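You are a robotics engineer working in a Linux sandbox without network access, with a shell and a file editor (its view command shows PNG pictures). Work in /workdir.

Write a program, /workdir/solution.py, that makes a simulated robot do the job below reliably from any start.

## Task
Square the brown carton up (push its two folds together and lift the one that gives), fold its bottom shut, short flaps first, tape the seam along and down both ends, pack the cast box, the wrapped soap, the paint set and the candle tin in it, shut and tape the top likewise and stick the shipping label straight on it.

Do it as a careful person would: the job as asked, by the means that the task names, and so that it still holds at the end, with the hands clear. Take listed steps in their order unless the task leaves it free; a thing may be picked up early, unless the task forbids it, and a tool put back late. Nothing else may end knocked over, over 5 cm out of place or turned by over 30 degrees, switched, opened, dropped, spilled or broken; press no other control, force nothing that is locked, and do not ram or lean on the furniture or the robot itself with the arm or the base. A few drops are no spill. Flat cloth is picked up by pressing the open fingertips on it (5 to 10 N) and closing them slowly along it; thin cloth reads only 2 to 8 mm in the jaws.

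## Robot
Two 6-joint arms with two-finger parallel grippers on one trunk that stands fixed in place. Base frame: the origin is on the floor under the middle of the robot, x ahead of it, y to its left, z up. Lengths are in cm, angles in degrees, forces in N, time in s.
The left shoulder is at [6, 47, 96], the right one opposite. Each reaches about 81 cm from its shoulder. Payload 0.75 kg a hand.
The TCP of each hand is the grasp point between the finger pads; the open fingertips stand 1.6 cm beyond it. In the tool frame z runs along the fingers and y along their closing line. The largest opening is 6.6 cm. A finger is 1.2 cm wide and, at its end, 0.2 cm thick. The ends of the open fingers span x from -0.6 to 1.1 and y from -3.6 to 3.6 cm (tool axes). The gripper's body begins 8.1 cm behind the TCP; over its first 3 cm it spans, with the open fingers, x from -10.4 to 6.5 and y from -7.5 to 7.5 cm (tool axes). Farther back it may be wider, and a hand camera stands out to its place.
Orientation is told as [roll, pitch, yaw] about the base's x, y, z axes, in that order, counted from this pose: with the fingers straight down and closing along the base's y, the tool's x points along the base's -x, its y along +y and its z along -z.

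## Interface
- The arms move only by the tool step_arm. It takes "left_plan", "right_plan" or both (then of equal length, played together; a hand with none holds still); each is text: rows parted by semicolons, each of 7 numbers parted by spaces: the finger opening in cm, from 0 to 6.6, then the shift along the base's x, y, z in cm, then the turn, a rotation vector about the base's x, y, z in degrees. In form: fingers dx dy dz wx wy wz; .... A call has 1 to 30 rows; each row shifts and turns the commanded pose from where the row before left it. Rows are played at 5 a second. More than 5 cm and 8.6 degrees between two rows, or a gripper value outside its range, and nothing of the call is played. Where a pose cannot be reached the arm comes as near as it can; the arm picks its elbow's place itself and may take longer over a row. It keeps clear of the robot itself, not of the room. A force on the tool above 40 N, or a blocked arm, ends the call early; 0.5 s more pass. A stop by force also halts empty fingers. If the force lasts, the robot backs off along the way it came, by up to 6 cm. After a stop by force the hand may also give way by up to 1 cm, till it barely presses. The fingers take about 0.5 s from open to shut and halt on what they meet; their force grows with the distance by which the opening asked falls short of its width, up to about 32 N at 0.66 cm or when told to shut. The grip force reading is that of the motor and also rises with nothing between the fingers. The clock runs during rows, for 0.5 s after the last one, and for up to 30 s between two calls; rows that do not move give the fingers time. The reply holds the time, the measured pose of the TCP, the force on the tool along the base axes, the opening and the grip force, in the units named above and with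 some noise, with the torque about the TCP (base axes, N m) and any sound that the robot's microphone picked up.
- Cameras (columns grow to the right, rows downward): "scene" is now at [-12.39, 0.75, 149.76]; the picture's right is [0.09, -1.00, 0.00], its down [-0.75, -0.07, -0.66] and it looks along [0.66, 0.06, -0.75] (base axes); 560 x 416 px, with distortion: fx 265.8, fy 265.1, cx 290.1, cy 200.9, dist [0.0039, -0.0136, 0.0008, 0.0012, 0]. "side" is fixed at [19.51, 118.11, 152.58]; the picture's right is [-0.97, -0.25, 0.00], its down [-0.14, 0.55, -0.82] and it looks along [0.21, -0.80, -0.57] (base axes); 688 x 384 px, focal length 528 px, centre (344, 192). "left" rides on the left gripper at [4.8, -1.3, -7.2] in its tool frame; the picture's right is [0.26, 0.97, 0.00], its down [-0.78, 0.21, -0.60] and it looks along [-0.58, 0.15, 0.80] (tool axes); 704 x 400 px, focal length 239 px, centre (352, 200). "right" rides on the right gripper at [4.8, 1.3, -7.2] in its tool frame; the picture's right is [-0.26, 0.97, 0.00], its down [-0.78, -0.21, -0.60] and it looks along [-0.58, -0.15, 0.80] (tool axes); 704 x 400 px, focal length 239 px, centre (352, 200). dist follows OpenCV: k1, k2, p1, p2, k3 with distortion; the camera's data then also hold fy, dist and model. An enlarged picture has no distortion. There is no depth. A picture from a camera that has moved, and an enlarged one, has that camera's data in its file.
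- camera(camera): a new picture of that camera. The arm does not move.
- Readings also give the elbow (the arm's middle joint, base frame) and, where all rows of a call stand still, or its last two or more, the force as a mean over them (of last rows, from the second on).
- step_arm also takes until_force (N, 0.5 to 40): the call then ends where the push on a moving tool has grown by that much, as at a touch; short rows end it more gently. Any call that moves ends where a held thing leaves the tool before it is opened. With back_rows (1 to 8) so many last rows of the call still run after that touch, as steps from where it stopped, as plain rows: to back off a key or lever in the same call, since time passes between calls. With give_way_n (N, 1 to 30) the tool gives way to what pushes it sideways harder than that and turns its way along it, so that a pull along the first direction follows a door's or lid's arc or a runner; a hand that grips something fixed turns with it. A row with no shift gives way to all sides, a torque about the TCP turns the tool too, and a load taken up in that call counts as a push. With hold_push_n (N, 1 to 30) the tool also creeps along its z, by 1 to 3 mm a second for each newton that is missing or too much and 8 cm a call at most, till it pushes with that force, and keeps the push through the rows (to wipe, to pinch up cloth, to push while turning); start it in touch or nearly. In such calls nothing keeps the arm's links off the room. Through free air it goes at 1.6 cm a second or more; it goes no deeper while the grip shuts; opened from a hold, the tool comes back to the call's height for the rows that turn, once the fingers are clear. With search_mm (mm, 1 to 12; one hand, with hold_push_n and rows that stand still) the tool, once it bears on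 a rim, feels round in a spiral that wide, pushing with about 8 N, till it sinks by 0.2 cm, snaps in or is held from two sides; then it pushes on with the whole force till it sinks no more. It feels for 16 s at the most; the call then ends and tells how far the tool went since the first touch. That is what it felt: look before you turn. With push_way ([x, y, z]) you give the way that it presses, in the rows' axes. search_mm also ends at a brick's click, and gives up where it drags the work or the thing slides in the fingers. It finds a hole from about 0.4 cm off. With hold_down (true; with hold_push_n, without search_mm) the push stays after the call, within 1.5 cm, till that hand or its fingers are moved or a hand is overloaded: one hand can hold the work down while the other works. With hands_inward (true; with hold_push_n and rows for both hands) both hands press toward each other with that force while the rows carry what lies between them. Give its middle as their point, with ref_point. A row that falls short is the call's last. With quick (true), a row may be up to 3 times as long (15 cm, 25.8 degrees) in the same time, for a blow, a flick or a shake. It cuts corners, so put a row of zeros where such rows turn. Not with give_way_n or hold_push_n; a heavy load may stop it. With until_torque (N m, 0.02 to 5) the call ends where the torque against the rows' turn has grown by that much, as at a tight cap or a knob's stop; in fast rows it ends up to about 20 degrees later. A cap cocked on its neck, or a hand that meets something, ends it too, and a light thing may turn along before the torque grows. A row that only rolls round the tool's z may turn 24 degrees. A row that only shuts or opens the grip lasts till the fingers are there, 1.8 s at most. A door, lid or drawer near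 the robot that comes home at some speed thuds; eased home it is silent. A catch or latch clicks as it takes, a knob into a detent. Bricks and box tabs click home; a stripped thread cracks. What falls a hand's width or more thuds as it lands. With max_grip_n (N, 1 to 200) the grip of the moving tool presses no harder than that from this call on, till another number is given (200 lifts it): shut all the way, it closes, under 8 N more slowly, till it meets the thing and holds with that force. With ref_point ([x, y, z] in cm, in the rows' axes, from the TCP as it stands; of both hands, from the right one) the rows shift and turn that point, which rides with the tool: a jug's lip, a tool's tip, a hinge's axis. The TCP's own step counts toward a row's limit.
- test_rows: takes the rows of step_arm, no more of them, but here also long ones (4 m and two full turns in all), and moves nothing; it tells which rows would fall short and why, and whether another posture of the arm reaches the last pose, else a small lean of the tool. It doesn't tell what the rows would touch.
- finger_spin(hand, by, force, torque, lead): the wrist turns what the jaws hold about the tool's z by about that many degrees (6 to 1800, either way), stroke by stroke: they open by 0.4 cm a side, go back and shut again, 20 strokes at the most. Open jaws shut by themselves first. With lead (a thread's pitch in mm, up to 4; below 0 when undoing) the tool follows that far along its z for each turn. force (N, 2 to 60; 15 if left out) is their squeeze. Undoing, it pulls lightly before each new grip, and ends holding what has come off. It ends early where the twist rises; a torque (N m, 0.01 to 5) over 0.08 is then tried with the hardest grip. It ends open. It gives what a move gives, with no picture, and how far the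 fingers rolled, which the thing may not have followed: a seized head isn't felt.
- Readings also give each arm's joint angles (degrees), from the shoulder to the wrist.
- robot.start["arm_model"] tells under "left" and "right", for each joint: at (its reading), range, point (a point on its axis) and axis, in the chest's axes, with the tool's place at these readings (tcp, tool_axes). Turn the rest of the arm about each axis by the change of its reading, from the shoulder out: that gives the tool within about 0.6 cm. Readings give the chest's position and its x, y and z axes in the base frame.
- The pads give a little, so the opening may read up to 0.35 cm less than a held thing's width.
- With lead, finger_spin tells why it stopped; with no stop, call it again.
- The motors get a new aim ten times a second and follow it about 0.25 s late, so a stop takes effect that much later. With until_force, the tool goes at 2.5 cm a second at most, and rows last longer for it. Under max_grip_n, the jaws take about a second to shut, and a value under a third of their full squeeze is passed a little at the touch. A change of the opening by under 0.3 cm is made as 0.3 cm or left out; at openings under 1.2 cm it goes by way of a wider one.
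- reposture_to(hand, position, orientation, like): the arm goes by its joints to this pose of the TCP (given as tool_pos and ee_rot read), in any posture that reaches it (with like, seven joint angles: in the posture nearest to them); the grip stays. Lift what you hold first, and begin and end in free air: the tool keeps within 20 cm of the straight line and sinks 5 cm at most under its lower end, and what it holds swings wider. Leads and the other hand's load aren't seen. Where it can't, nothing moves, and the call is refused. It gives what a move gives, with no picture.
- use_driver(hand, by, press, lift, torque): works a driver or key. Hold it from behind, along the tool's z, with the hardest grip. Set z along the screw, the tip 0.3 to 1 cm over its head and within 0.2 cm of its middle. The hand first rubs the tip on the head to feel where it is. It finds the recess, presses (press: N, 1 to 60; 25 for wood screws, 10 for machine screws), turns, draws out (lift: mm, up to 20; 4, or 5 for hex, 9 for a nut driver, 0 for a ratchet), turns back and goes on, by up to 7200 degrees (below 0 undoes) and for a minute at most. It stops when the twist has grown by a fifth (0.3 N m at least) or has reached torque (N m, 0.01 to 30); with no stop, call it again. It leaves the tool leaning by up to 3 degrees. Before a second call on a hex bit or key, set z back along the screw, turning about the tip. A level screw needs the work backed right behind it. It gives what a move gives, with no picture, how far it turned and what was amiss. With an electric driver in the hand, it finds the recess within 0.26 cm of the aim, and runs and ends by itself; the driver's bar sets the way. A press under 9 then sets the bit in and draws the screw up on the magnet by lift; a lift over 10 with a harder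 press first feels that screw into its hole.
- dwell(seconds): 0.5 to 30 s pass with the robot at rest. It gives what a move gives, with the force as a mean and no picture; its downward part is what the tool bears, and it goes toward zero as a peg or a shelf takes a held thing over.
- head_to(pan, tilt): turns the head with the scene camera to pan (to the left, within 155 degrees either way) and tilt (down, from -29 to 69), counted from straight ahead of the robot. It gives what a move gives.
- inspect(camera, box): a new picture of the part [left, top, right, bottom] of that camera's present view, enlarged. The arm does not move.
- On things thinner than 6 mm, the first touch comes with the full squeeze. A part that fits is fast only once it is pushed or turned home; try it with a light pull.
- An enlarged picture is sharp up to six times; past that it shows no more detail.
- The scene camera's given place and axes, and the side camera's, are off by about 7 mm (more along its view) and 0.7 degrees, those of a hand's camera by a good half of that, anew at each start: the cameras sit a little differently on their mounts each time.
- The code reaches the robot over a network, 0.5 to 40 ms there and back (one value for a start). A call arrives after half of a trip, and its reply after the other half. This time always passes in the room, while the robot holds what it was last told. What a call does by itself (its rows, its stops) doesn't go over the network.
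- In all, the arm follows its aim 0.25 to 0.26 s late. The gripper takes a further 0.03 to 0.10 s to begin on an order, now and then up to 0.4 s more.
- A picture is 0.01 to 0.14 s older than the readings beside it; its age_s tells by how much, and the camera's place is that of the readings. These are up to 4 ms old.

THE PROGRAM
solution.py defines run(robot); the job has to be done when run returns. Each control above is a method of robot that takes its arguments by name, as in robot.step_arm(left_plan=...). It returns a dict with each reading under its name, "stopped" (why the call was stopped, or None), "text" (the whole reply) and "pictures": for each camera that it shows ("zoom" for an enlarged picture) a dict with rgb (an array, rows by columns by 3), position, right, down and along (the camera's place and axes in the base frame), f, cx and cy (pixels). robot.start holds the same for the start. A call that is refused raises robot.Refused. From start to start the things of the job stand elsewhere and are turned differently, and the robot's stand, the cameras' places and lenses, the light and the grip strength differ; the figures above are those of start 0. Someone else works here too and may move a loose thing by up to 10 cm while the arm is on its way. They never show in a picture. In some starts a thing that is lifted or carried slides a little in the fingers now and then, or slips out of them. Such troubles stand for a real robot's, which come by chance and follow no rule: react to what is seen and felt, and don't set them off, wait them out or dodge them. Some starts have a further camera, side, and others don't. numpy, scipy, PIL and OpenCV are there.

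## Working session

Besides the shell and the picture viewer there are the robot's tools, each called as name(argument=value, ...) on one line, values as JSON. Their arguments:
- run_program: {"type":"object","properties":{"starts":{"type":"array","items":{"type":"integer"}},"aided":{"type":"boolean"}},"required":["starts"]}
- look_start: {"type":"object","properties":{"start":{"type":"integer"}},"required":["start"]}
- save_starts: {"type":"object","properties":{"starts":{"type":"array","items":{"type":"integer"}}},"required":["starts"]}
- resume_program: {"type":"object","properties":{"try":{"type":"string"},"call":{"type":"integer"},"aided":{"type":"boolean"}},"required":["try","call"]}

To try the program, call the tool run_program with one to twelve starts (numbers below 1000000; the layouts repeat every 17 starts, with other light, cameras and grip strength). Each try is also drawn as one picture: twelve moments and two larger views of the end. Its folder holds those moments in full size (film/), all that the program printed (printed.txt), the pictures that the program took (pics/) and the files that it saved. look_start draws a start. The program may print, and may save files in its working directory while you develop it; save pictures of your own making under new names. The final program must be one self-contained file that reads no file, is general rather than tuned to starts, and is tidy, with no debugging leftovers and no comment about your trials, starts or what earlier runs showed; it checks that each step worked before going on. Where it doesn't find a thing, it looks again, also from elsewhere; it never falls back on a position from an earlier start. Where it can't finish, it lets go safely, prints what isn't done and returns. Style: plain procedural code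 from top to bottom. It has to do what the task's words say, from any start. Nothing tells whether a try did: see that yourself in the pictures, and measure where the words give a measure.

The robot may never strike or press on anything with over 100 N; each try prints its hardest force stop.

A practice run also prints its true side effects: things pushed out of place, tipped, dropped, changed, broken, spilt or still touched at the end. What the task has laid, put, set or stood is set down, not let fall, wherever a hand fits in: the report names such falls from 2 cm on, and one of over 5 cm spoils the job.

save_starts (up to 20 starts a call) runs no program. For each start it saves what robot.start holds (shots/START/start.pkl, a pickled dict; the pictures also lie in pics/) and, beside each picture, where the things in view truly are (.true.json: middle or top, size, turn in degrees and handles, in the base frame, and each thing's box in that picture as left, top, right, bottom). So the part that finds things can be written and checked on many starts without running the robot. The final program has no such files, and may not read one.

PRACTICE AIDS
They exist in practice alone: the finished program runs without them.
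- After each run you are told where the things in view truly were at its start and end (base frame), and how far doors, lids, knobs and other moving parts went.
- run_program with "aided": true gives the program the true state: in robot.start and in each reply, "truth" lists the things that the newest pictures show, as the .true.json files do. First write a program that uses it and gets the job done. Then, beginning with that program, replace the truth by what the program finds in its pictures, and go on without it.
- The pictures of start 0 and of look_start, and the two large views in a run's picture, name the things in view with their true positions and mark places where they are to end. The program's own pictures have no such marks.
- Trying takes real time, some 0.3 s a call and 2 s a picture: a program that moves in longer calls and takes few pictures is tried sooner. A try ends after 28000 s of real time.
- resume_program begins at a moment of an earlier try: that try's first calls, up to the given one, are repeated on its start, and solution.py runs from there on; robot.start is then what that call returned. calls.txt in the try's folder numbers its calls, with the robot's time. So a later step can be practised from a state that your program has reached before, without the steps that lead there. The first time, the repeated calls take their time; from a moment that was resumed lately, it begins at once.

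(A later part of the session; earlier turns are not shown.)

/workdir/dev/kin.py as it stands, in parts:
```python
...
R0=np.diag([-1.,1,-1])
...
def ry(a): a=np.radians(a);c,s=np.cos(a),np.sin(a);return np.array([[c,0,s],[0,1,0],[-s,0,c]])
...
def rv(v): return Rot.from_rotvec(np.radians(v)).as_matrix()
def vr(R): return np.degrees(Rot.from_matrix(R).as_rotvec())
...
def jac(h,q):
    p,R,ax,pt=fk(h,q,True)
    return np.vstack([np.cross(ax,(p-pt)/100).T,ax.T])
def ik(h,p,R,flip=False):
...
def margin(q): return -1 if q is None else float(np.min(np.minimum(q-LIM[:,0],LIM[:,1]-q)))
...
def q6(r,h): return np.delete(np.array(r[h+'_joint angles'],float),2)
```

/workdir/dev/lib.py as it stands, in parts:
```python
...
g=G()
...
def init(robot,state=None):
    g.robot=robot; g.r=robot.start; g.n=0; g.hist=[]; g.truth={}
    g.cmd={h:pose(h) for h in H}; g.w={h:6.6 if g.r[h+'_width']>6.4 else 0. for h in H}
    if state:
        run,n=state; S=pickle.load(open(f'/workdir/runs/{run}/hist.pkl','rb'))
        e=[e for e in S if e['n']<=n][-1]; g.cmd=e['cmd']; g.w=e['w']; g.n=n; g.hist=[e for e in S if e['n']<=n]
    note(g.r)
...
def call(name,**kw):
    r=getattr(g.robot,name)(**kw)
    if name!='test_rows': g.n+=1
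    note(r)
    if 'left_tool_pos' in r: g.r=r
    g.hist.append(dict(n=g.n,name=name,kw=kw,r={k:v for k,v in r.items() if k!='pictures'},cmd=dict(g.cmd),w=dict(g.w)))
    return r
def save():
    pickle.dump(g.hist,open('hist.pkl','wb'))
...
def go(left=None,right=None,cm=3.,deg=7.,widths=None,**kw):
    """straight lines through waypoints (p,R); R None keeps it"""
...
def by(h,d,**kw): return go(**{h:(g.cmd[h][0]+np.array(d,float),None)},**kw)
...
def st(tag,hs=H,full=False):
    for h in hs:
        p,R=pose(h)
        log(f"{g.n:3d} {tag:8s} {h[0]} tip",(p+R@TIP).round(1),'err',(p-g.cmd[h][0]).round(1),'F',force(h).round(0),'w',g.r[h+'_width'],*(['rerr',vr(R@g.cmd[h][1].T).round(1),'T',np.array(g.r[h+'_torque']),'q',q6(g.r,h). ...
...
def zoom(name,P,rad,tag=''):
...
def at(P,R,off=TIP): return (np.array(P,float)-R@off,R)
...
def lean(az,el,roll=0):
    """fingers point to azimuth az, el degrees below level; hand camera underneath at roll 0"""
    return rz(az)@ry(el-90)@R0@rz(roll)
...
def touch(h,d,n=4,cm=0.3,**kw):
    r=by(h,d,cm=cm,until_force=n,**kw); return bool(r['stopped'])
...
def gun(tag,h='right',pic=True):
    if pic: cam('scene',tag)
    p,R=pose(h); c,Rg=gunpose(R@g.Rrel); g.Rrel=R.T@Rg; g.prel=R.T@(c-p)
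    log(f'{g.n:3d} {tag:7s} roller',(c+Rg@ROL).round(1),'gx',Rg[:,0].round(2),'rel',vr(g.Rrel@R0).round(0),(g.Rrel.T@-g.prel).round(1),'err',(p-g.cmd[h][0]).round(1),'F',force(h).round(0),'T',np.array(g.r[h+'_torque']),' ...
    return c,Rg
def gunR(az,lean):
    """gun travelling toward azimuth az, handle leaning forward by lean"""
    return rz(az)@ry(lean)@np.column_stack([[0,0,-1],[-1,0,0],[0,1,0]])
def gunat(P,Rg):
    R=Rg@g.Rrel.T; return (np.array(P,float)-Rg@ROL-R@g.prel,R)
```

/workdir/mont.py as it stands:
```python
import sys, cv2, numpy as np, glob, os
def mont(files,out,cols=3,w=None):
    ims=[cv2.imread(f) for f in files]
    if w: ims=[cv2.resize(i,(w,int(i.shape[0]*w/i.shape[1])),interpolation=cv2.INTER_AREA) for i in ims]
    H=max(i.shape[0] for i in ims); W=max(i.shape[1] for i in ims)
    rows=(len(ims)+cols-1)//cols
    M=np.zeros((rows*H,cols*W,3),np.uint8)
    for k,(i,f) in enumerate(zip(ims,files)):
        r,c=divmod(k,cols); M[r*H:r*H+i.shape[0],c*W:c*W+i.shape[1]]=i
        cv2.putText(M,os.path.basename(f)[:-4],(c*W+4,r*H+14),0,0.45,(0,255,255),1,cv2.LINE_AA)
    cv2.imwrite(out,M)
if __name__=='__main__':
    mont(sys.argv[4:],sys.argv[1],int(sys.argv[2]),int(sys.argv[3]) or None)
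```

resume_program(try="014_start5", call=19, aided=true)

```text
start 5: the program ran to its end; ended at 51 s after 29 calls; force stops 0; side effects: order carton left bottom is still touched; order gun is still touched; picture: runs/015_start5/film.png
truly, at the start (base frame, cm): cast box middle [25.5, 17.5, 75.5], turned -88.0 degrees; brown carton inside top [31.3, -2.5, 81.8], turned -90.0 degrees; wrapped soap middle [36.0, 25.9, 75.3], turned 129.0 degrees; paint set middle [24.5, -37.0, 75.6], turned -88.0 degrees; candle tin middle [30.4, 36.7, 75.8], turned 179.0 degrees; shipping label middle [47.5, 23.0, 81.5], turned -90.0 degrees; label feeder middle [50.1, 23.0, 77.7], turned -90.0 degrees; brown carton left wall middle [35.5, 1.0, 74.8], turned to 2.0 degrees (shut 90.0, open 0.0); brown carton back wall middle [35.5, -17.5, 75.1], turned to 178.0 degrees (shut 90.0, open 0.0); brown carton front bottom flap middle [26.9, -2.5, 74.2], turned to 0.0 degrees (shut 90.0, open 0.0); brown carton left bottom flap middle [27.3, 1.0, 74.8], turned to 0.0 degrees (shut 90.0, open 0.0); brown carton back bottom flap middle [26.9, -17.5, 75.1], turned to 0.0 degrees (shut 90.0, open 0.0); brown carton front top flap middle [44.1, -2.5, 74.2], turned to 0.0 degrees (shut 90.0, open 0.0); brown carton left top flap middle [43.7, 1.0, 74.8], turned to 0.0 degrees (shut 90.0, open 0.0); brown carton back top flap middle [44.1, -17.5, 75.1], turned to 0.0 degrees (shut 90.0, open 0.0); brown carton right wall middle [35.5, -21.0, 74.4], turned to 2.0 degrees (shut 90.0, open 0.0)
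truly, at the end (base frame, cm): brown carton middle [35.7, -2.9, 74.2], turned -90.0 degrees; cast box middle [25.5, 17.5, 75.5], turned -88.0 degrees; brown carton inside top [31.5, -2.9, 81.8], turned -90.0 degrees; wrapped soap middle [36.0, 25.9, 75.3], turned 129.0 degrees; paint set middle [24.5, -37.0, 75.6], turned -88.0 degrees; candle tin middle [30.4, 36.7, 75.8], turned 179.0 degrees; shipping label middle [47.5, 23.0, 81.5], turned -90.0 degrees; brown carton left bottom flap middle [27.4, 0.6, 74.8], turned to 0.4 degrees (shut 90.0, open 0.0); brown carton front bottom flap middle [27.0, -2.9, 74.2], turned to -0.0 degrees (shut 90.0, open 0.0); red tape gun middle [38.1, -17.5, 91.6], turned -152.0 degrees; brown carton left wall middle [35.7, 0.6, 74.8], turned to 2.0 degrees (shut 90.0, open 0.0); brown carton left top flap middle [43.9, 0.6, 74.8], turned to 0.0 degrees (shut 90.0, open 0.0); brown carton front top flap middle [44.3, -2.9, 74.2], turned to 0.1 degrees (shut 90.0, open 0.0); brown carton back bottom flap middle [27.1, -17.9, 75.1], turned to 0.0 degrees (shut 90.0, open 0.0); brown carton back wall middle [35.7, -17.9, 75.1], turned to 178.0 degrees (shut 90.0, open 0.0); brown carton back top flap middle [44.3, -17.9, 75.1], turned to 0.0 degrees (shut 90.0, open 0.0)
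truly, parts that move: brown carton left wall turns from 90 (shut) to 0 (open) degrees: 2 at the start, 2 to 2 on the way, 2 at the end; brown carton back wall turns from 90 (shut) to 0 (open) degrees: 178 at the start, 178 to 178 on the way, 178 at the end; brown carton front bottom flap turns from 90 (shut) to 0 (open) degrees: 0 at the start, 0 to 0 on the way, -0 at the end; brown carton left bottom flap turns from 90 (shut) to 0 (open) degrees: 0 at the start, 0 to 0.4 on the way, 0.4 at the end; brown carton back bottom flap turns from 90 (shut) to 0 (open) degrees: 0 at the start, 0 to 0 on the way, 0 at the end; brown carton front top flap turns from 90 (shut) to 0 (open) degrees: 0 at the start, 0 to 0.1 on the way, 0.1 at the end; brown carton left top flap turns from 90 (shut) to 0 (open) degrees: 0 at the start, 0 to 0 on the way, 0 at the end; brown carton back top flap turns from 90 (shut) to 0 (open) degrees: 0 at the start, 0 to 0 on the way, 0 at the end
```

```bash
cd /workdir; ./show 3 560 Z
```

```text
runs/015_start5
 20 s       roller [ 49.4 -19.   82.1] gx [ 0.45  0.02 -0.89] rel [ 5. 29.  0.] [-6.1 -2.3 -2.1] err [ 0.4  0.  -0.7] F [ 2.  4. -5.] T [ 0.1   0.03 -0.16] w 1.97
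1.0
   ! 22  ["left hand out of reach, approached as far as the arm can: row 23 (row 23: the arm would meet the robot's body; short by 0.3 cm and 0.0 degrees)"]
 22 l        l tip [27.4  4.1 74.8] err [0.4 0.1 1.8] F [-4.  8. 13.] w 0.0
 23 a       roller [ 37.8 -23.8  80.7] gx [-0.04 -0.01 -1.  ] rel [ 2. 30.  2.] [-6.1 -1.9 -2. ] err [ 0.2 -0.2 -1.3] F [ 0.  2. -8.] T [ 0.02 -0.14 -0.1 ] w 1.97
 25 b       roller [ 37.4 -23.8  78.1] gx [-0.04  0.02 -1.  ] rel [ 4. 30.  2.] [-6.2 -1.9 -2. ] err [ 0.2 -0.1  0. ] F [ 0.  1. -2.] T [ 0.04 -0.05 -0.14] w 1.97
 29 c       roller [ 37.8 -24.   76.4] gx [-0.02  0.01 -1.  ] rel [ 5. 30.  1.] [-6.3 -1.8 -2.1] err [ 0.4 -0.1  0.4] F [1. 0. 3.] T [0.36 0.2  0.1 ] w 1.97
 32 d       roller [ 38.  -24.   76.4] gx [-0.02  0.01 -1.  ] rel [ 5. 29.  1.] [-6.2 -1.8 -2.1] err [ 0.6 -0.   0.9] F [ 1.  0. 11.] T [0.36 0.25 0.09] w 1.97
 34 m0      roller [ 37.9 -21.1  76.4] gx [-0.02  0.02 -1.  ] rel [ 6. 29.  1.] [-6.2 -1.9 -2.1] err [ 0.5 -0.4  0.9] F [-1. -5.  9.] T [0.38 0.02 0.1 ] w 1.97
 36 m1      roller [ 38.3 -18.1  76.4] gx [-0.02  0.02 -1.  ] rel [ 3. 29.  2.] [-6.2 -2.  -2. ] err [ 0.5 -0.4  0.9] F [-2. -5.  8.] T [0.39 0.12 0.16] w 1.97
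 40 m2      roller [ 38.3 -15.   76.4] gx [-0.02  0.02 -1.  ] rel [ 3. 29.  2.] [-6.2 -2.  -1.9] err [ 0.5 -0.3  0.9] F [-0. -5.  8.] T [0.33 0.05 0.12] w 1.97
 42 m3      roller [ 38.4 -12.   76.4] gx [-0.02  0.02 -1.  ] rel [ 3. 29.  2.] [-6.2 -2.  -1.9] err [ 0.6 -0.3  0.9] F [-2. -5.  8.] T [0.37 0.07 0.15] w 1.97
 46 up      roller [ 37.3 -13.   77.3] gx [-0.05 -0.04 -1.  ] rel [ 3. 30.  2.] [-6.2 -1.9 -1.9] err [ 0.3 -0.2 -2.2] F [ 1. -1. -9.] T [ 0.18 -0.07  0.17] w 1.97
 48          fbf=-0 kbf=0 lbf=0 ftf=0 ktf=0 ltf=0 rtf=-0 kw=178 lw=2 | body ([35.7, -2.9, 74.2], -90.0, 0)
48 51.2 s inspect
10:03
```

View /workdir/v/a.png

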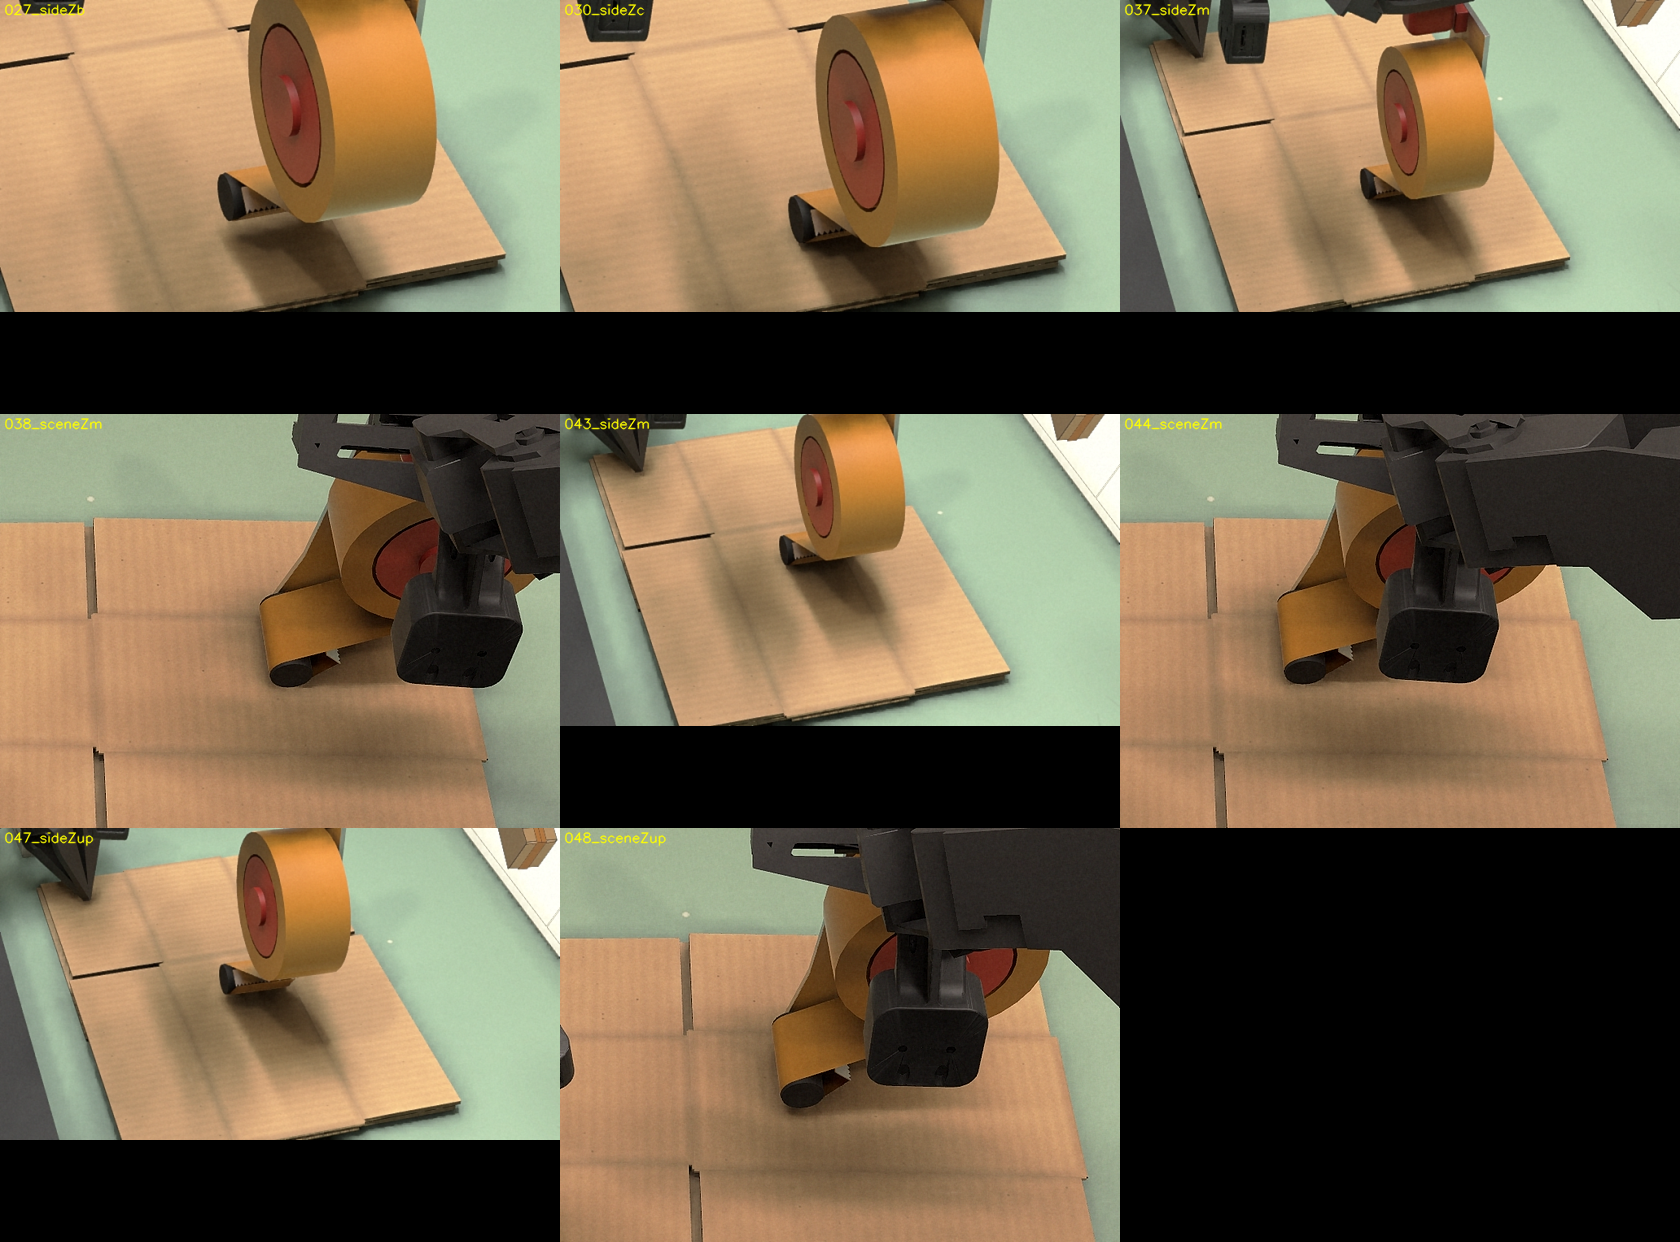

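```bash
cd /workdir; python3 - <<'E'
import cv2,numpy as np
R='runs/015_start5/my/'
o=[]
for n,(u,v) in (('030_sideZc',(330,270)),('043_sideZm',(315,170)),('047_sideZup',(320,185))):
    im=cv2.imread(R+n+'.png'); print(im.shape)
    o.append(cv2.resize(im[v-60:v+60,u-80:u+80],None,fx=3.5,fy=3.5,interpolation=cv2.INTER_CUBIC))
cv2.imwrite('v/a.png',np.hstack(o))
E
python3 - <<'E'
import pickle
S=pickle.load(open('/workdir/runs/015_start5/hist.pkl','rb'))
print(S[-4]['r']['text']); print(S[-4]['r'].keys())
print([ (t['name'],t) for t in S[-3]['r']['truth'] if 'tape' in t['name']])
E
```

```text
(384, 688, 3)
(384, 688, 3)
(384, 688, 3)
clock: 51.1
left_tool_pos: [27.24, 4.48, 76.31]
left_ee_rot: [-0.3, -30.6, -60.0]
left_force: [-2.1, 6.0, 13.0]
left_torque: [0.15, 0.05, 0.06]
left_width: 0.0
left_gripper_force: 23.5
left_joint angles: [64.2, 31.5, 0.0, 114.9, -30.6, 3.6, 34.1]
left_elbow: [15.0, 28.3, 118.49]
right_tool_pos: [40.36, -15.42, 97.57]
right_ee_rot: [9.5, 56.9, -174.7]
right_force: [1.0, -1.2, -8.9]
right_torque: [0.18, -0.07, 0.17]
right_width: 1.97
right_gripper_force: 33.1
right_joint angles: [62.1, 12.2, 0.0, 109.4, -69.4, 56.7, -77.2]
right_elbow: [11.74, -36.2, 124.12]
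right joints allow a turn about the tool's z of: [250.0, -90.0]
chest position: [-0.01, -0.01, 95.99]
chest axes: [[1.0, 0.0, 0.0001], [0.0, 1.0, -0.0001], [-0.0001, 0.0001, 1.0]]
head pan, tilt: [1.6, 54.2]
dict_keys(['stopped', 'text', 'clock', 'left_tool_pos', 'left_ee_rot', 'left_force', 'left_torque', 'left_width', 'left_gripper_force', 'left_joint angles', 'left_elbow', 'right_tool_pos', 'right_ee_rot', 'right_force', 'right_torque', 'right_width', 'right_gripper_force', 'right_joint angles', 'right_elbow', "right joints allow a turn about the tool's z of", 'chest position', 'chest axes', 'head pan, tilt', 'truth'])
[('red tape gun', {'name': 'red tape gun', 'centre': [38.1, -17.5, 91.6], 'size': [30.7, 12.5, 5.8], 'yaw': -151.0, 'tilt': 87, 'foot_top_z': [75.9, 107.2], 'handles': [[38.6, -15.5, 100.9]]})]
```

View /workdir/v/a.png

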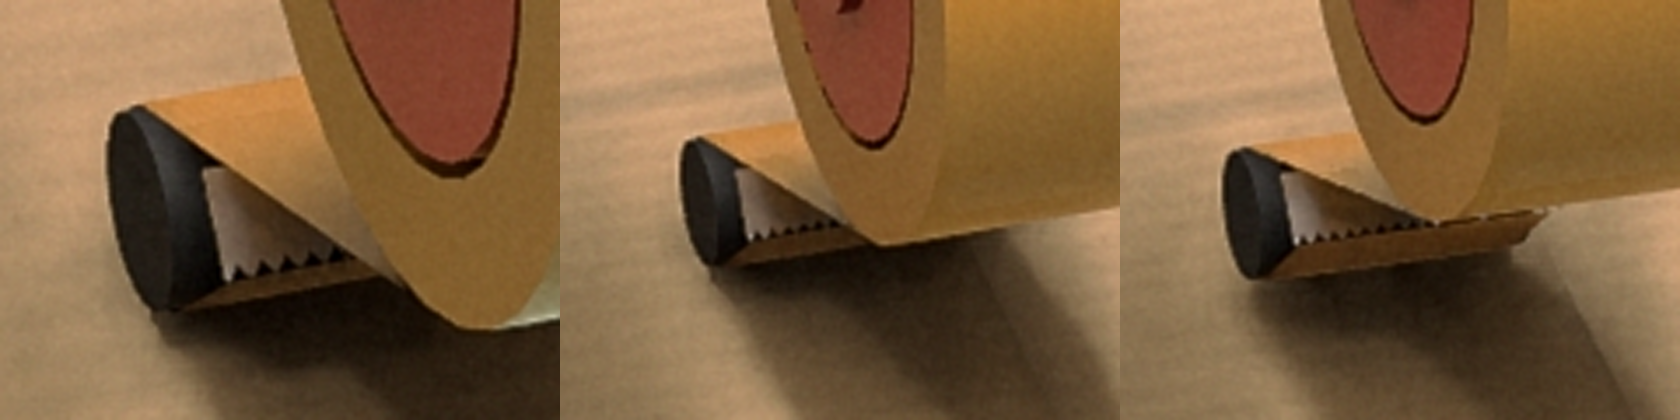

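```bash
cd /workdir; cat > solution.py <<'E'
import sys; sys.path.insert(0,'/workdir/dev')
from lib import *
def run(robot):
    init(robot,('014_start5',19))
    try: main()
    finally: save()
def main():
    g.Rrel=R0@ry(28)
    gun('s')
    L=lean(-60,60)
    go(left=at([26,7,80],L),right=gunat([35.5,-24,82],gunR(90,0)),cm=2,deg=4,widths={'left':0})
    touch('left',[0,0,-7],16); st('l',['left'])
    for tag,y,ln,dz in (('hard',-25,0,1.5),('back',-20,-24,0.8),('fwd',-24,35,0.8),('end',-4,0,1.0)):
        Rg=gunR(90,ln)
        go(right=gunat([35.5,y,80],Rg),cm=2,deg=4); gun(tag+'0')
        go(right=gunat([35.5,y,76.2-dz],Rg),cm=0.5); call('dwell',seconds=2); gun(tag+'1')
        by('right',[0,5,0],cm=0.5); gun(tag+'2'); zoom('side',[35.5,y+3,77],7,tag)
        by('right',[0,0,4],cm=1); gun(tag+'3'); zoom('side',[35.5,y+3,77],7,tag)
E
```

```text
(no output)
```

resume_program(try="014_start5", call=19, aided=true)

```text
start 5: the program ran to its end; ended at 83 s after 48 calls; force stops 0; side effects: order gun is still touched; picture: runs/016_start5/film.png
truly, at the start (base frame, cm): cast box middle [25.5, 17.5, 75.5], turned -88.0 degrees; brown carton inside top [31.3, -2.5, 81.8], turned -90.0 degrees; wrapped soap middle [36.0, 25.9, 75.3], turned 129.0 degrees; paint set middle [24.5, -37.0, 75.6], turned -88.0 degrees; candle tin middle [30.4, 36.7, 75.8], turned 179.0 degrees; shipping label middle [47.5, 23.0, 81.5], turned -90.0 degrees; label feeder middle [50.1, 23.0, 77.7], turned -90.0 degrees; brown carton left wall middle [35.5, 1.0, 74.8], turned to 2.0 degrees (shut 90.0, open 0.0); brown carton back wall middle [35.5, -17.5, 75.1], turned to 178.0 degrees (shut 90.0, open 0.0); brown carton front bottom flap middle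 [26.9, -2.5, 74.2], turned to 0.0 degrees (shut 90.0, open 0.0); brown carton left bottom flap middle [27.3, 1.0, 74.8], turned to 0.0 degrees (shut 90.0, open 0.0); brown carton back bottom flap middle [26.9, -17.5, 75.1], turned to 0.0 degrees (shut 90.0, open 0.0); brown carton front top flap middle [44.1, -2.5, 74.2], turned to 0.0 degrees (shut 90.0, open 0.0); brown carton left top flap middle [43.7, 1.0, 74.8], turned to 0.0 degrees (shut 90.0, open 0.0); brown carton back top flap middle [44.1, -17.5, 75.1], turned to 0.0 degrees (shut 90.0, open 0.0); brown carton right wall middle [35.5, -21.0, 74.4], turned to 2.0 degrees (shut 90.0, open 0.0)
truly, at the end (base frame, cm): brown carton middle [35.5, -2.5, 74.2], turned -90.0 degrees; cast box middle [25.5, 17.5, 75.5], turned -88.0 degrees; brown carton inside top [31.3, -2.5, 81.8], turned -90.0 degrees; wrapped soap middle [36.0, 25.9, 75.3], turned 129.0 degrees; paint set middle [24.5, -37.0, 75.6], turned -88.0 degrees; candle tin middle [30.4, 36.7, 75.8], turned 179.0 degrees; shipping label middle [47.5, 23.0, 81.5], turned -90.0 degrees; brown carton left bottom flap middle [27.3, 1.0, 74.8], turned to 0.0 degrees (shut 90.0, open 0.0); red tape gun middle [35.6, -4.4, 91.0], turned -153.0 degrees; brown carton front bottom flap middle [26.9, -2.5, 74.2], turned to 0.0 degrees (shut 90.0, open 0.0); brown carton left wall middle [35.5, 1.0, 74.8], turned to 2.0 degrees (shut 90.0, open 0.0); brown carton left top flap middle [43.7, 1.0, 74.8], turned to 0.0 degrees (shut 90.0, open 0.0); brown carton front top flap middle [44.1, -2.5, 74.2], turned to 0.0 degrees (shut 90.0, open 0.0); brown carton back bottom flap middle [26.9, -17.5, 75.1], turned to 0.0 degrees (shut 90.0, open 0.0); brown carton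 back wall middle [35.5, -17.5, 75.1], turned to 178.0 degrees (shut 90.0, open 0.0); brown carton back top flap middle [44.1, -17.5, 75.1], turned to 0.0 degrees (shut 90.0, open 0.0)
truly, parts that move: brown carton left wall turns from 90 (shut) to 0 (open) degrees: 2 at the start, 2 to 2 on the way, 2 at the end; brown carton back wall turns from 90 (shut) to 0 (open) degrees: 178 at the start, 178 to 178 on the way, 178 at the end; brown carton front bottom flap turns from 90 (shut) to 0 (open) degrees: 0 at the start, 0 to 0 on the way, 0 at the end; brown carton left bottom flap turns from 90 (shut) to 0 (open) degrees: 0 at the start, 0 to 0 on the way, 0 at the end; brown carton back bottom flap turns from 90 (shut) to 0 (open) degrees: 0 at the start, 0 to 0 on the way, 0 at the end; brown carton front top flap turns from 90 (shut) to 0 (open) degrees: 0 at the start, 0 to 0 on the way, 0 at the end; brown carton left top flap turns from 90 (shut) to 0 (open) degrees: 0 at the start, 0 to 0 on the way, 0 at the end; brown carton back top flap turns from 90 (shut) to 0 (open) degrees: 0 at the start, 0 to 0 on the way, 0 at the end
```

```bash
cd /workdir; ./show 4 420 Z
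```

```text
runs/016_start5
 20 s       roller [ 49.4 -19.   82.1] gx [ 0.45  0.02 -0.89] rel [ 5. 29.  0.] [-6.1 -2.3 -2.1] err [ 0.4  0.  -0.7] F [ 2.  4. -5.] T [ 0.12  0.01 -0.15] w 1.97
   ! 22  ["left hand out of reach, approached as far as the arm can: row 15 (row 15: the arm would meet the robot's body; short by 0.3 cm and 0.0 degrees)"]
 22 l        l tip [26.1  7.3 76.4] err [0.1 0.3 3.4] F [-2.  2.  3.] w 0.0
 24 hard0   roller [ 34.9 -24.6  79.4] gx [-0.04  0.01 -1.  ] rel [ 6. 30.  1.] [-6.2 -1.8 -2.1] err [ 0.1 -0.1 -0.6] F [ 2.  4. -3.] T [ 0.   -0.1  -0.15] w 1.97
 27 hard1   roller [ 35.7 -24.6  76. ] gx [-0.02  0.03 -1.  ] rel [ 5. 28.  1.] [-6.3 -1.9 -2. ] err [ 0.4 -0.   1.2] F [ 0. -2. 12.] T [0.46 0.14 0.07] w 1.97
 29 hard2   roller [ 35.9 -19.5  76.2] gx [-0.02  0.04 -1.  ] rel [ 5. 28.  1.] [-6.3 -1.9 -2. ] err [ 0.6 -0.2  1.3] F [-2. -7. 13.] T [0.38 0.13 0.17] w 1.97
 33 hard3   roller [ 34.6 -20.4  77.1] gx [-0.05 -0.   -1.  ] rel [ 6. 29.  2.] [-6.2 -1.9 -2. ] err [ 0.1 -0.3 -1.7] F [ 1. -1. -9.] T [ 0.17 -0.06  0.18] w 1.97
 36 back0   roller [ 35.  -20.4  79.3] gx [-0.03  0.4  -0.92] rel [ 5. 30.  3.] [-6.1 -2.1 -2.1] err [ 0.2  0.1 -0.7] F [ 3.  6. -4.] T [-0.05 -0.1  -0.09] w 1.97
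 39 back1   roller [ 35.7 -19.7  76.2] gx [-0.01  0.43 -0.9 ] rel [ 2. 30.  3.] [-6.  -2.4 -2. ] err [0.2 0.1 0.5] F [0. 1. 4.] T [0.54 0.09 0.06] w 1.97
 41 back2   roller [ 35.7 -14.8  76.4] gx [-0.01  0.45 -0.89] rel [ 3. 30.  3.] [-6.  -2.3 -2.1] err [ 0.2 -0.4  0.4] F [-2. -6.  5.] T [0.84 0.09 0.14] w 1.97
 44 back3   roller [ 34.7 -16.   77.8] gx [-0.05  0.38 -0.92] rel [ 5. 29.  3.] [-6.1 -2.1 -2.1] err [ 0.1 -0.4 -1.3] F [-0. -1. -8.] T [-0.08 -0.15 -0.08] w 1.97
 47 fwd0    roller [ 35.1 -23.9  79. ] gx [-0.03 -0.57 -0.82] rel [ 5. 29.  3.] [-6.4 -1.6 -1.8] err [ 0.  -0.4 -0.5] F [-2. -8. -4.] T [0.36 0.04 0.1 ] w 1.97
 50 fwd1    roller [ 35.1 -24.4  76.2] gx [-0.03 -0.59 -0.81] rel [ 6. 29.  2.] [-6.4 -1.6 -1.8] err [0.3 0.  0.5] F [1. 0. 4.] T [-0.19  0.07  0.07] w 1.97
 52 fwd2    roller [ 35.2 -20.6  76.3] gx [-0.03 -0.63 -0.77] rel [ 5. 30.  0.] [-6.3 -1.4 -1.8] err [ 0.3 -0.4  0.1] F [-2. -7.  2.] T [-0.38  0.02  0.1 ] w 1.97
 55 fwd3    roller [ 34.8 -20.6  78. ] gx [-0.04 -0.64 -0.77] rel [ 6. 30. -1.] [-6.2 -1.4 -1.8] err [ 0.2 -0.2 -2.3] F [-0. -2. -7.] T [ 0.39 -0.06  0.13] w 1.97
 58 end0    roller [34.5 -4.8 78.1] gx [-0.05 -0.04 -1.  ] rel [ 6. 29. -0.] [-6.2 -1.8 -1.9] err [ 0.1  0.3 -2. ] F [ 2.  9. -6.] T [ 0.02 -0.15 -0.08] w 1.97
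 61 end1    roller [35.2 -3.4 76.3] gx [-0.02  0.03 -1.  ] rel [ 8. 29. -0.] [-6.2 -1.7 -1.9] err [0.3 0.1 1. ] F [-0. -0.  9.] T [0.36 0.12 0.02] w 1.97
 63 end2    roller [35.4  1.3 76.1] gx [-0.02  0.03 -1.  ] rel [ 8. 28. -1.] [-6.2 -1.6 -1.9] err [ 0.4 -0.3  0.8] F [-1. -8.  6.] T [0.45 0.04 0.14] w 1.97
 66 end3    roller [34.9  0.3 76.7] gx [-0.03 -0.03 -1.  ] rel [ 6. 30.  1.] [-6.1 -1.7 -1.8] err [ 0.2 -0.3 -2.5] F [ 0. -3. -7.] T [ 0.21 -0.13  0.17] w 1.97
67 82.7 s inspect
10:06
```

View /workdir/v/a.png

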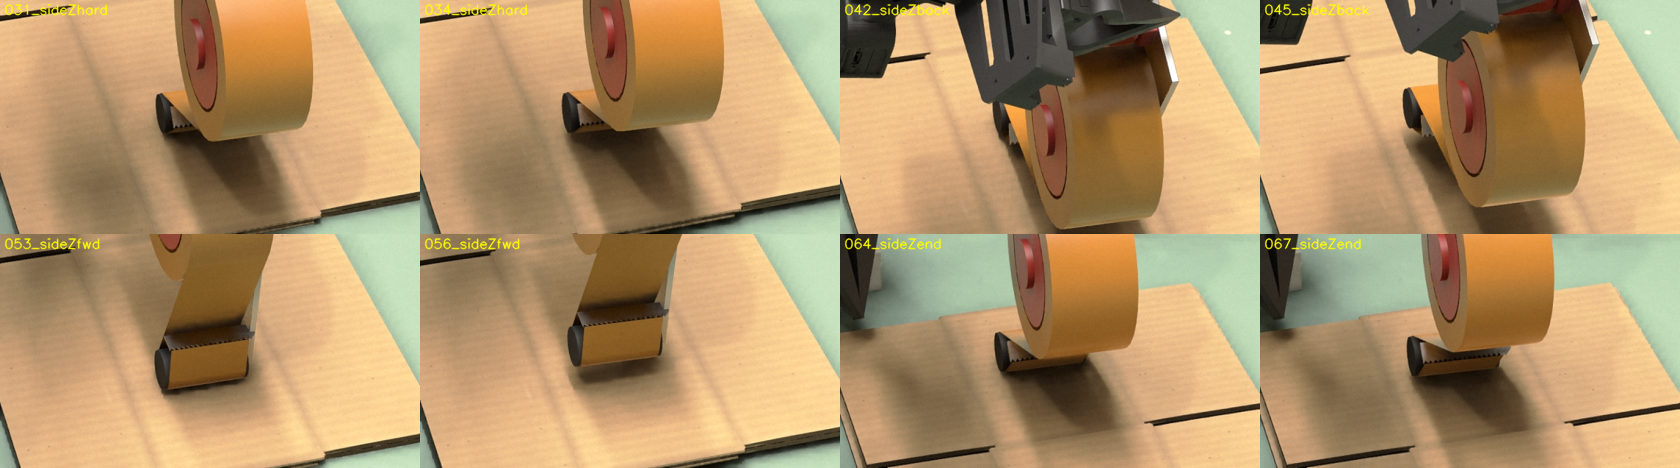

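```bash
cd /workdir; cat runs/012_start11/solution.py runs/013_start11/solution.py; tail -5 runs/013_start11/log.txt; ls runs/013_start11/my | tail -4; python3 - <<'E'
import pickle
S=pickle.load(open('/workdir/runs/013_start11/hist.pkl','rb'))
T={}
for e in S:
    for t in e['r'].get('truth',[]): T[t['name']]=t
for t in T.values(): print({k:v for k,v in t.items() if k not in('box','moves','shut_open')})
print(S[-1]['n'],S[-1]['cmd'])
E
python3 mont.py v/a.png 2 700 $(ls runs/013_start11/my/*.png | tail -2)
```

```text
import sys; sys.path.insert(0,'/workdir/dev')
from lib import *
def run(robot):
    init(robot)
    try: main()
    finally: save()
def main():
    c,a,Rc=frame0(); W=lambda x,y,z: c+Rc@[x,y,z]
    RL=lean(a-90,39); RR=lean(a+90,47); X=0.6
    go(left=at(W(X,13,12),RL),right=at(W(X,-28,12),RR))
    go(left=at(W(X,13,2),RL),right=at(W(X,-28,2),RR)); st('a')
    C=W(0,-3,6)
    for h in H:
        touch(h,[0,0,-4],14); st('dn',[h])
    cam('scene')
    zl=tip('left')[2]-74; zr=tip('right')[2]-74
    go(left=at(W(X,10.4,zl-0.4),RL),right=at(W(X,-25.1,zr-0.3),RR),cm=0.3); st('in'); carton()
    def arc(t,r): return at(W(X,-11.3-r*np.cos(np.radians(t)),zr-0.3+r*np.sin(np.radians(t))),RR)
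    t0=0
    for T in (20,70,85,90,95,100,105,115):
        go(right=[arc(t,13.7) for t in range(t0+5,T+1,5)],cm=0.7); st('arc%d'%T,H if T>85 else ['right']); carton(); t0=T
        if T in (90,115): look('',C); cam('scene')
import sys; sys.path.insert(0,'/workdir/dev')
from lib import *
def run(robot):
    init(robot,('012_start11',20))
    try: main()
    finally: save()
def main():
    RR=g.cmd['right'][1]; X=38.0; C=[36,8,80]
    def arc(t,r): return at([X,-5.7-r*np.cos(np.radians(t)),74.2+r*np.sin(np.radians(t))],RR)
    go(right=arc(115,13.3),cm=0.3); st('p'); carton()
    go(left=[(g.cmd['left'][0]+[0,3,1],None),(g.cmd['left'][0]+[0,10,7],None),(g.cmd['left'][0]+[0,15,20],None)],cm=1); st('loff',['right']); carton()
    for T in (125,135,145,155):
        go(right=[arc(t,13.5) for t in (T-5,T)],cm=0.7); st('arc%d'%T,['right']); carton()
    look('',C); cam('scene')
    for T in (145,135,125,115,105,95,85):
        go(right=[arc(t,15.2) for t in (T+5,T)],cm=0.7); st('arc%d'%T,['right']); carton()
    by('right',[0,-6,2],cm=0.7); carton(); call('dwell',seconds=10); carton()
    look('',C); cam('scene')
 37 arc85    r tip [38.3 -6.9 87.8] err [ 0.3  0.1 -1.6] F [ 6.  5. -3.] w 6.61
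 37          kbf=-0 lbf=1 rbf=0 ktf=0 ltf=-0 rtf=0 kw=90 lw=90 rw=90 | body ([37.6, 9.4, 74.2], -89.0, 0)
 38          kbf=-0 lbf=1 rbf=0 ktf=0 ltf=-0 rtf=0 kw=90 lw=90 rw=90 | body ([37.6, 9.4, 74.2], -89.0, 0)
 39          kbf=-0 lbf=1 rbf=0 ktf=0 ltf=-0 rtf=0 kw=90 lw=90 rw=90 | body ([37.6, 9.4, 74.2], -89.0, 0)
 41          kbf=-0 lbf=1 rbf=0 ktf=0 ltf=-0 rtf=0 kw=90 lw=90 rw=90 | body ([37.6, 9.4, 74.2], -89.0, 0)
041_sideZ.pkl
041_sideZ.png
042_scene.pkl
042_scene.png
{'name': 'brown carton', 'centre': [37.6, 9.4, 74.2], 'size': [22.0, 9.6, 0.4], 'yaw': -89.0, 'tilt': 0, 'foot_top_z': [74.0, 74.3]}
{'name': 'cast box', 'centre': [25.5, 27.2, 75.5], 'size': [8.4, 5.4, 3.0], 'yaw': -107.0, 'tilt': 0, 'foot_top_z': [74.0, 77.0]}
{'name': 'brown carton inside', 'top': [33.4, 9.3, 81.8], 'size': [20.8, 13.8], 'yaw': -89.0}
{'name': 'wrapped soap', 'centre': [35.7, 46.4, 75.3], 'size': [7.8, 5.2, 2.6], 'yaw': -97.0, 'tilt': 0, 'foot_top_z': [74.0, 76.6]}
{'name': 'paint set', 'centre': [23.5, -31.2, 75.6], 'size': [9.2, 3.4, 3.2], 'yaw': -77.0, 'tilt': 0, 'foot_top_z': [74.0, 77.2]}
{'name': 'candle tin', 'centre': [42.9, 34.3, 75.8], 'size': [5.4, 5.4, 3.7], 'yaw': 36.0, 'tilt': 0, 'foot_top_z': [74.0, 77.7]}
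{'name': 'shipping label', 'centre': [55.2, 29.6, 81.5], 'size': [7.6, 11.4, 0.0], 'yaw': -72.0, 'tilt': 0, 'foot_top_z': [81.4, 81.6]}
{'name': 'brown carton left wall', 'centre': [37.4, 20.7, 81.9], 'axis': [-1.0, -0.02, 0.0], 'pivot': [37.4, 20.5, 89.4], 'now': 90.3}
{'name': 'brown carton right wall', 'centre': [37.9, -1.7, 81.9], 'axis': [-1.0, -0.02, 0.0], 'pivot': [37.9, -1.6, 74.3], 'now': 90.3}
{'name': 'brown carton left top flap', 'centre': [45.6, 20.8, 81.9], 'handles': [[48.6, 20.9, 81.9]], 'axis': [0.0, -0.01, -1.0], 'pivot': [41.8, 20.8, 81.9], 'now': -0.0}
{'name': 'red tape gun', 'centre': [44.0, -37.9, 76.9], 'size': [30.7, 12.5, 5.8], 'yaw': 16.0, 'tilt': 0, 'foot_top_z': [74.0, 79.8], 'handles': [[35.5, -42.1, 76.9]]}
{'name': 'brown carton right top flap', 'centre': [46.1, -1.5, 81.9], 'handles': [[49.1, -1.4, 81.9]], 'axis': [0.0, 0.01, 1.0], 'pivot': [42.3, -1.6, 81.9], 'now': 0.0}
{'name': 'brown carton right bottom flap', 'centre': [29.7, -1.9, 81.9], 'handles': [[26.7, -2.0, 79.5]], 'axis': [0.0, -0.01, -1.0], 'pivot': [33.5, -1.8, 81.9], 'now': 0.0}
{'name': 'brown carton left bottom flap', 'centre': [29.1, 20.4, 81.9], 'handles': [[26.1, 20.2, 84.3]], 'axis': [0.0, 0.01, 1.0], 'pivot': [32.9, 20.5, 81.9], 'now': 1.3}
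{'name': 'brown carton back wall', 'centre': [37.6, 9.5, 89.5], 'axis': [-1.0, -0.02, 0.0], 'pivot': [37.9, -1.5, 89.3], 'now': 89.7}
{'name': 'brown carton front top flap', 'centre': [46.3, 9.6, 74.2], 'handles': [[49.2, 9.7, 74.2]], 'axis': [0.02, -1.0, 0.0], 'pivot': [42.4, 9.5, 74.2], 'now': 0.1}
{'name': 'brown carton back top flap', 'centre': [46.3, 9.7, 89.5], 'handles': [[49.2, 9.8, 89.5]], 'axis': [-0.02, 1.0, 0.0], 'pivot': [42.4, 9.6, 89.5], 'now': 0.0}
{'name': 'brown carton back bottom flap', 'centre': [29.0, 9.3, 89.6], 'handles': [[26.1, 5.7, 89.6]], 'axis': [0.02, -1.0, 0.0], 'pivot': [32.8, 9.4, 89.5], 'now': -0.4}
{'name': 'brown carton front bottom flap', 'centre': [29.0, 9.2, 74.2], 'handles': [[25.9, 12.7, 74.2]], 'axis': [-0.03, 1.0, 0.0], 'pivot': [32.8, 9.3, 74.2], 'now': 0.1}
42 {'left': (array([36.487, 32.793, 95.234]), array([[-4.38990648e-02,  9.97564330e-01,  5.42058975e-02],
       [ 6.27782313e-01,  6.97524710e-02, -7.75257351e-01],
       [-7.77150075e-01, -3.56893798e-06, -6.29315311e-01]])), 'right': (array([ 38.063, -13.931,  92.683]), array([[ 5.10147556e-02, -9.97564579e-01, -4.75647561e-02],
       [-7.29575139e-01, -6.97489160e-02,  6.80334627e-01],
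       [-6.81995316e-01, -5.04118982e-06, -7.31356540e-01]]))}
```

View /workdir/v/a.png

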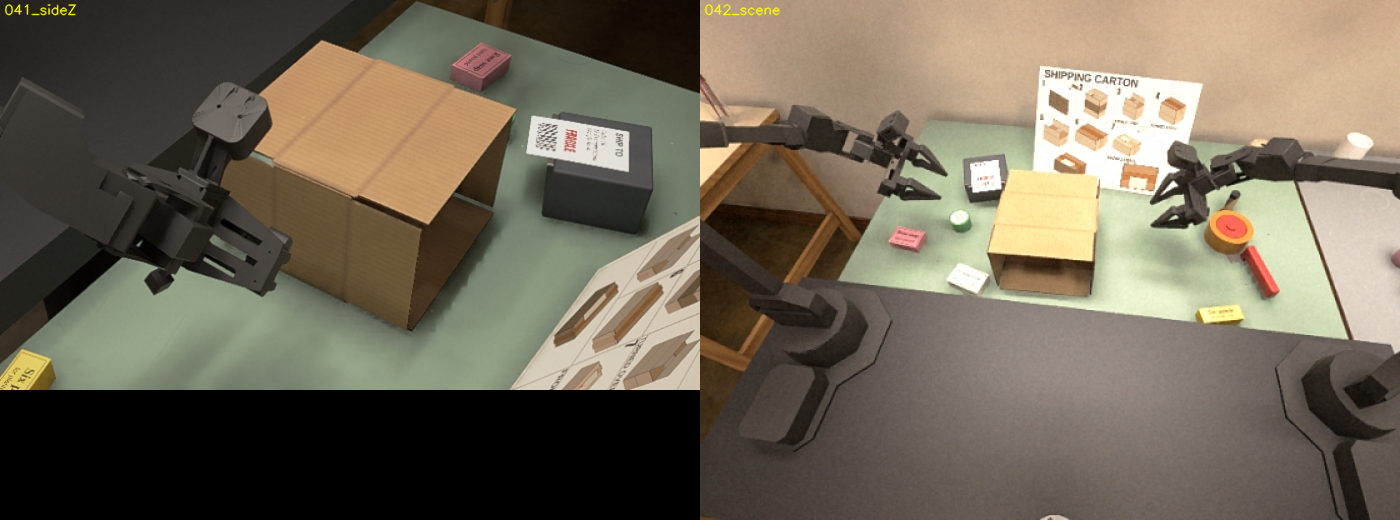

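```bash
cd /workdir; cat > dev/layouts.py <<'E'
import json,glob,numpy as np,cv2
def things(s):
    T={}
    for f in glob.glob(f'/workdir/shots/{s}/pics/*.true.json'):
        t=json.load(open(f))
        for x in (t if isinstance(t,list) else t.get('things',t)): T[x['name']]=x
    return T
if __name__=='__main__':
    S=2.3; ims=[]
    for s in range(17):
        T=things(s); im=np.full((int(70*S),int(140*S),3),255,np.uint8)
        px=lambda p:(int((70-p[1])*S),int((85-p[0])*S))
        def rect(c,sz,yaw,col):
            a=np.radians(yaw); u=np.array([np.cos(a),np.sin(a)]); v=np.array([-u[1],u[0]])
            cv2.polylines(im,[np.array([px(np.array(c[:2])+i*u*sz[0]/2+j*v*sz[1]/2) for i,j in((1,1),(1,-1),(-1,-1),(-1,1))])],True,col,1,cv2.LINE_AA)
        for y in range(-60,61,20): cv2.line(im,px((15,y)),px((85,y)),(225,225,225) if y else (180,180,180))
        for x in range(20,81,20): cv2.line(im,px((x,70)),px((x,-70)),(225,225,225))
        for n,col in (('cast box',(120,120,120)),('wrapped soap',(200,100,255)),('paint set',(0,200,220)),('candle tin',(0,160,0)),('label feeder',(0,0,0)),('shipping label',(255,0,0)),('red tape gun',(0,0,255))):
            if n in T: rect(T[n]['centre'],T[n]['size'],T[n]['yaw'],col)
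        t=T['brown carton inside']; a=np.radians(t['yaw']+90); u=np.array([np.cos(a),np.sin(a)]); v=np.array([-u[1],u[0]])
        c=np.array(t['top'][:2])+4.2*u; rect(c-7.5*v,(37,24.4),t['yaw'],(40,100,170))
        cv2.putText(im,str(s),(3,14),0,0.5,(0,0,0)); cv2.rectangle(im,(0,0),(im.shape[1]-1,im.shape[0]-1),(0,0,0)); ims.append(im)
    ims+= [ims[0]*0+255]*3
    cv2.imwrite('/workdir/v/a.png',np.vstack([np.hstack(ims[i:i+5]) for i in range(0,20,5)]))
E
python3 dev/layouts.py
```

```text
(no output)
```

View /workdir/v/a.png

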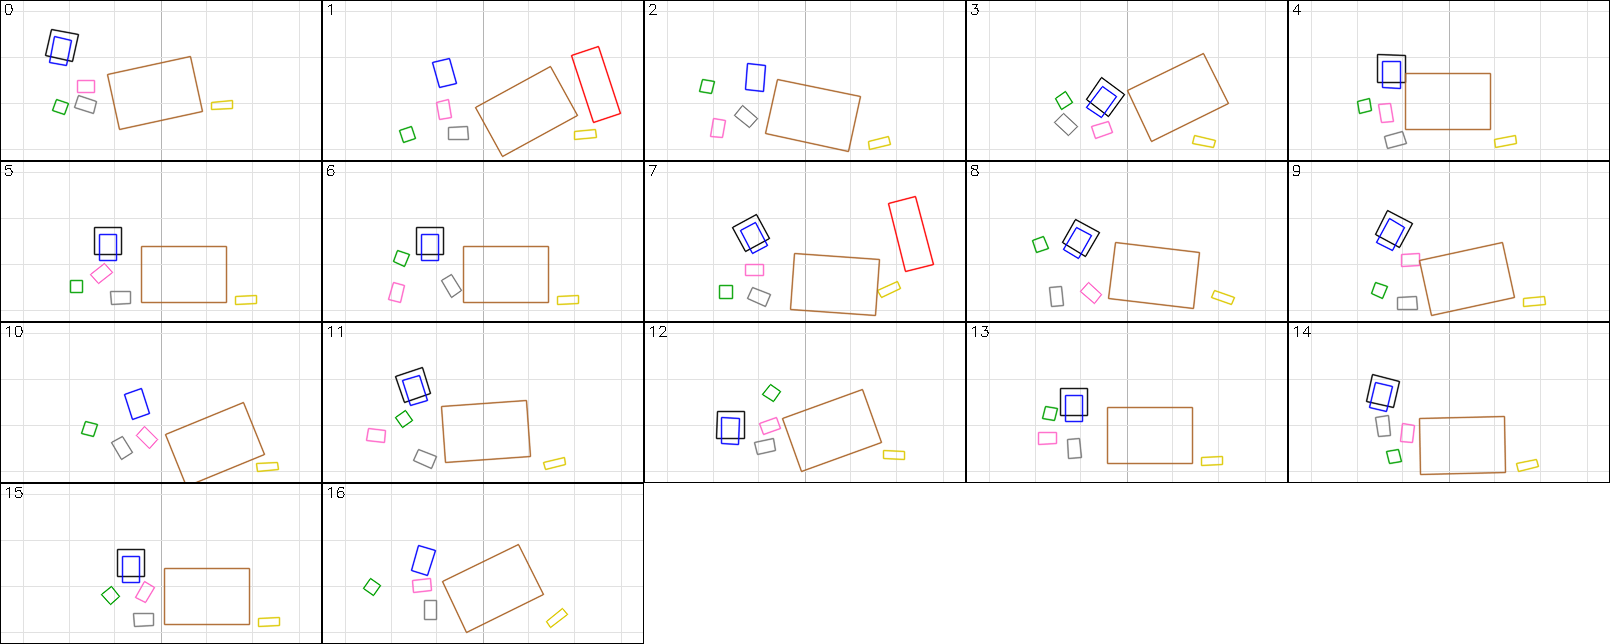

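```bash
cd /workdir; cat > solution.py <<'E'
import sys; sys.path.insert(0,'/workdir/dev')
from lib import *
def run(robot):
    init(robot)
    try: main()
    finally: save()
def main():
    rng=np.random.default_rng(1)
    base={'left':(np.array([36,22,100.]),lean(-50,55)),'right':(np.array([38,-22,100.]),lean(60,40))}
    go(**base)
    for i in range(70):
        tg={}
        sc=rng.choice([0.5,1.5,4,8])
        for h in H:
            p,R=g.cmd[h]
            while True:
                p2=p+rng.normal(size=3)*sc*0.6; R2=rv(rng.normal(size=3)*sc*1.2)@R
                if np.all(np.abs(p2-base[h][0])<[12,9,10]) and np.linalg.norm(vr(R2@base[h][1].T))<25 and margin(ik(h,p2,R2))>5 and ik(h,p2,R2)[4]>15: break
            tg[h]=(p2,R2)
        go(**tg,cm=rng.choice([0.7,3]))
        if i%10==9: call('dwell',seconds=2)
E
cat > dev/sysid.py <<'E'
import pickle,sys
sys.path.insert(0,'/workdir/dev')
from kin import *
np.set_printoptions(precision=2,suppress=True,linewidth=200)
S=pickle.load(open(sys.argv[1]+'/hist.pkl','rb')); h=sys.argv[2]
pq=pc=None
for e in S[:int(sys.argv[3])]:
    if h+'_tool_pos' not in e['r']: continue
    q=q6(e['r'],h); qc=ik(h,*e['cmd'][h],q[4]<0)
    tau=jac(h,q).T@np.r_[e['r'][h+'_force'],e['r'][h+'_torque']]
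    if pq is not None: print(e['name'][:2],'dc',' '.join('%5.1f'%v for v in qc-pc),'| dq',' '.join('%5.1f'%v for v in q-pq),'| err',' '.join('%5.1f'%v for v in q-qc),'| tau',' '.join('%5.2f'%v for v in tau))
    pq,pc=q,qc
E
```

```text
(no output)
```

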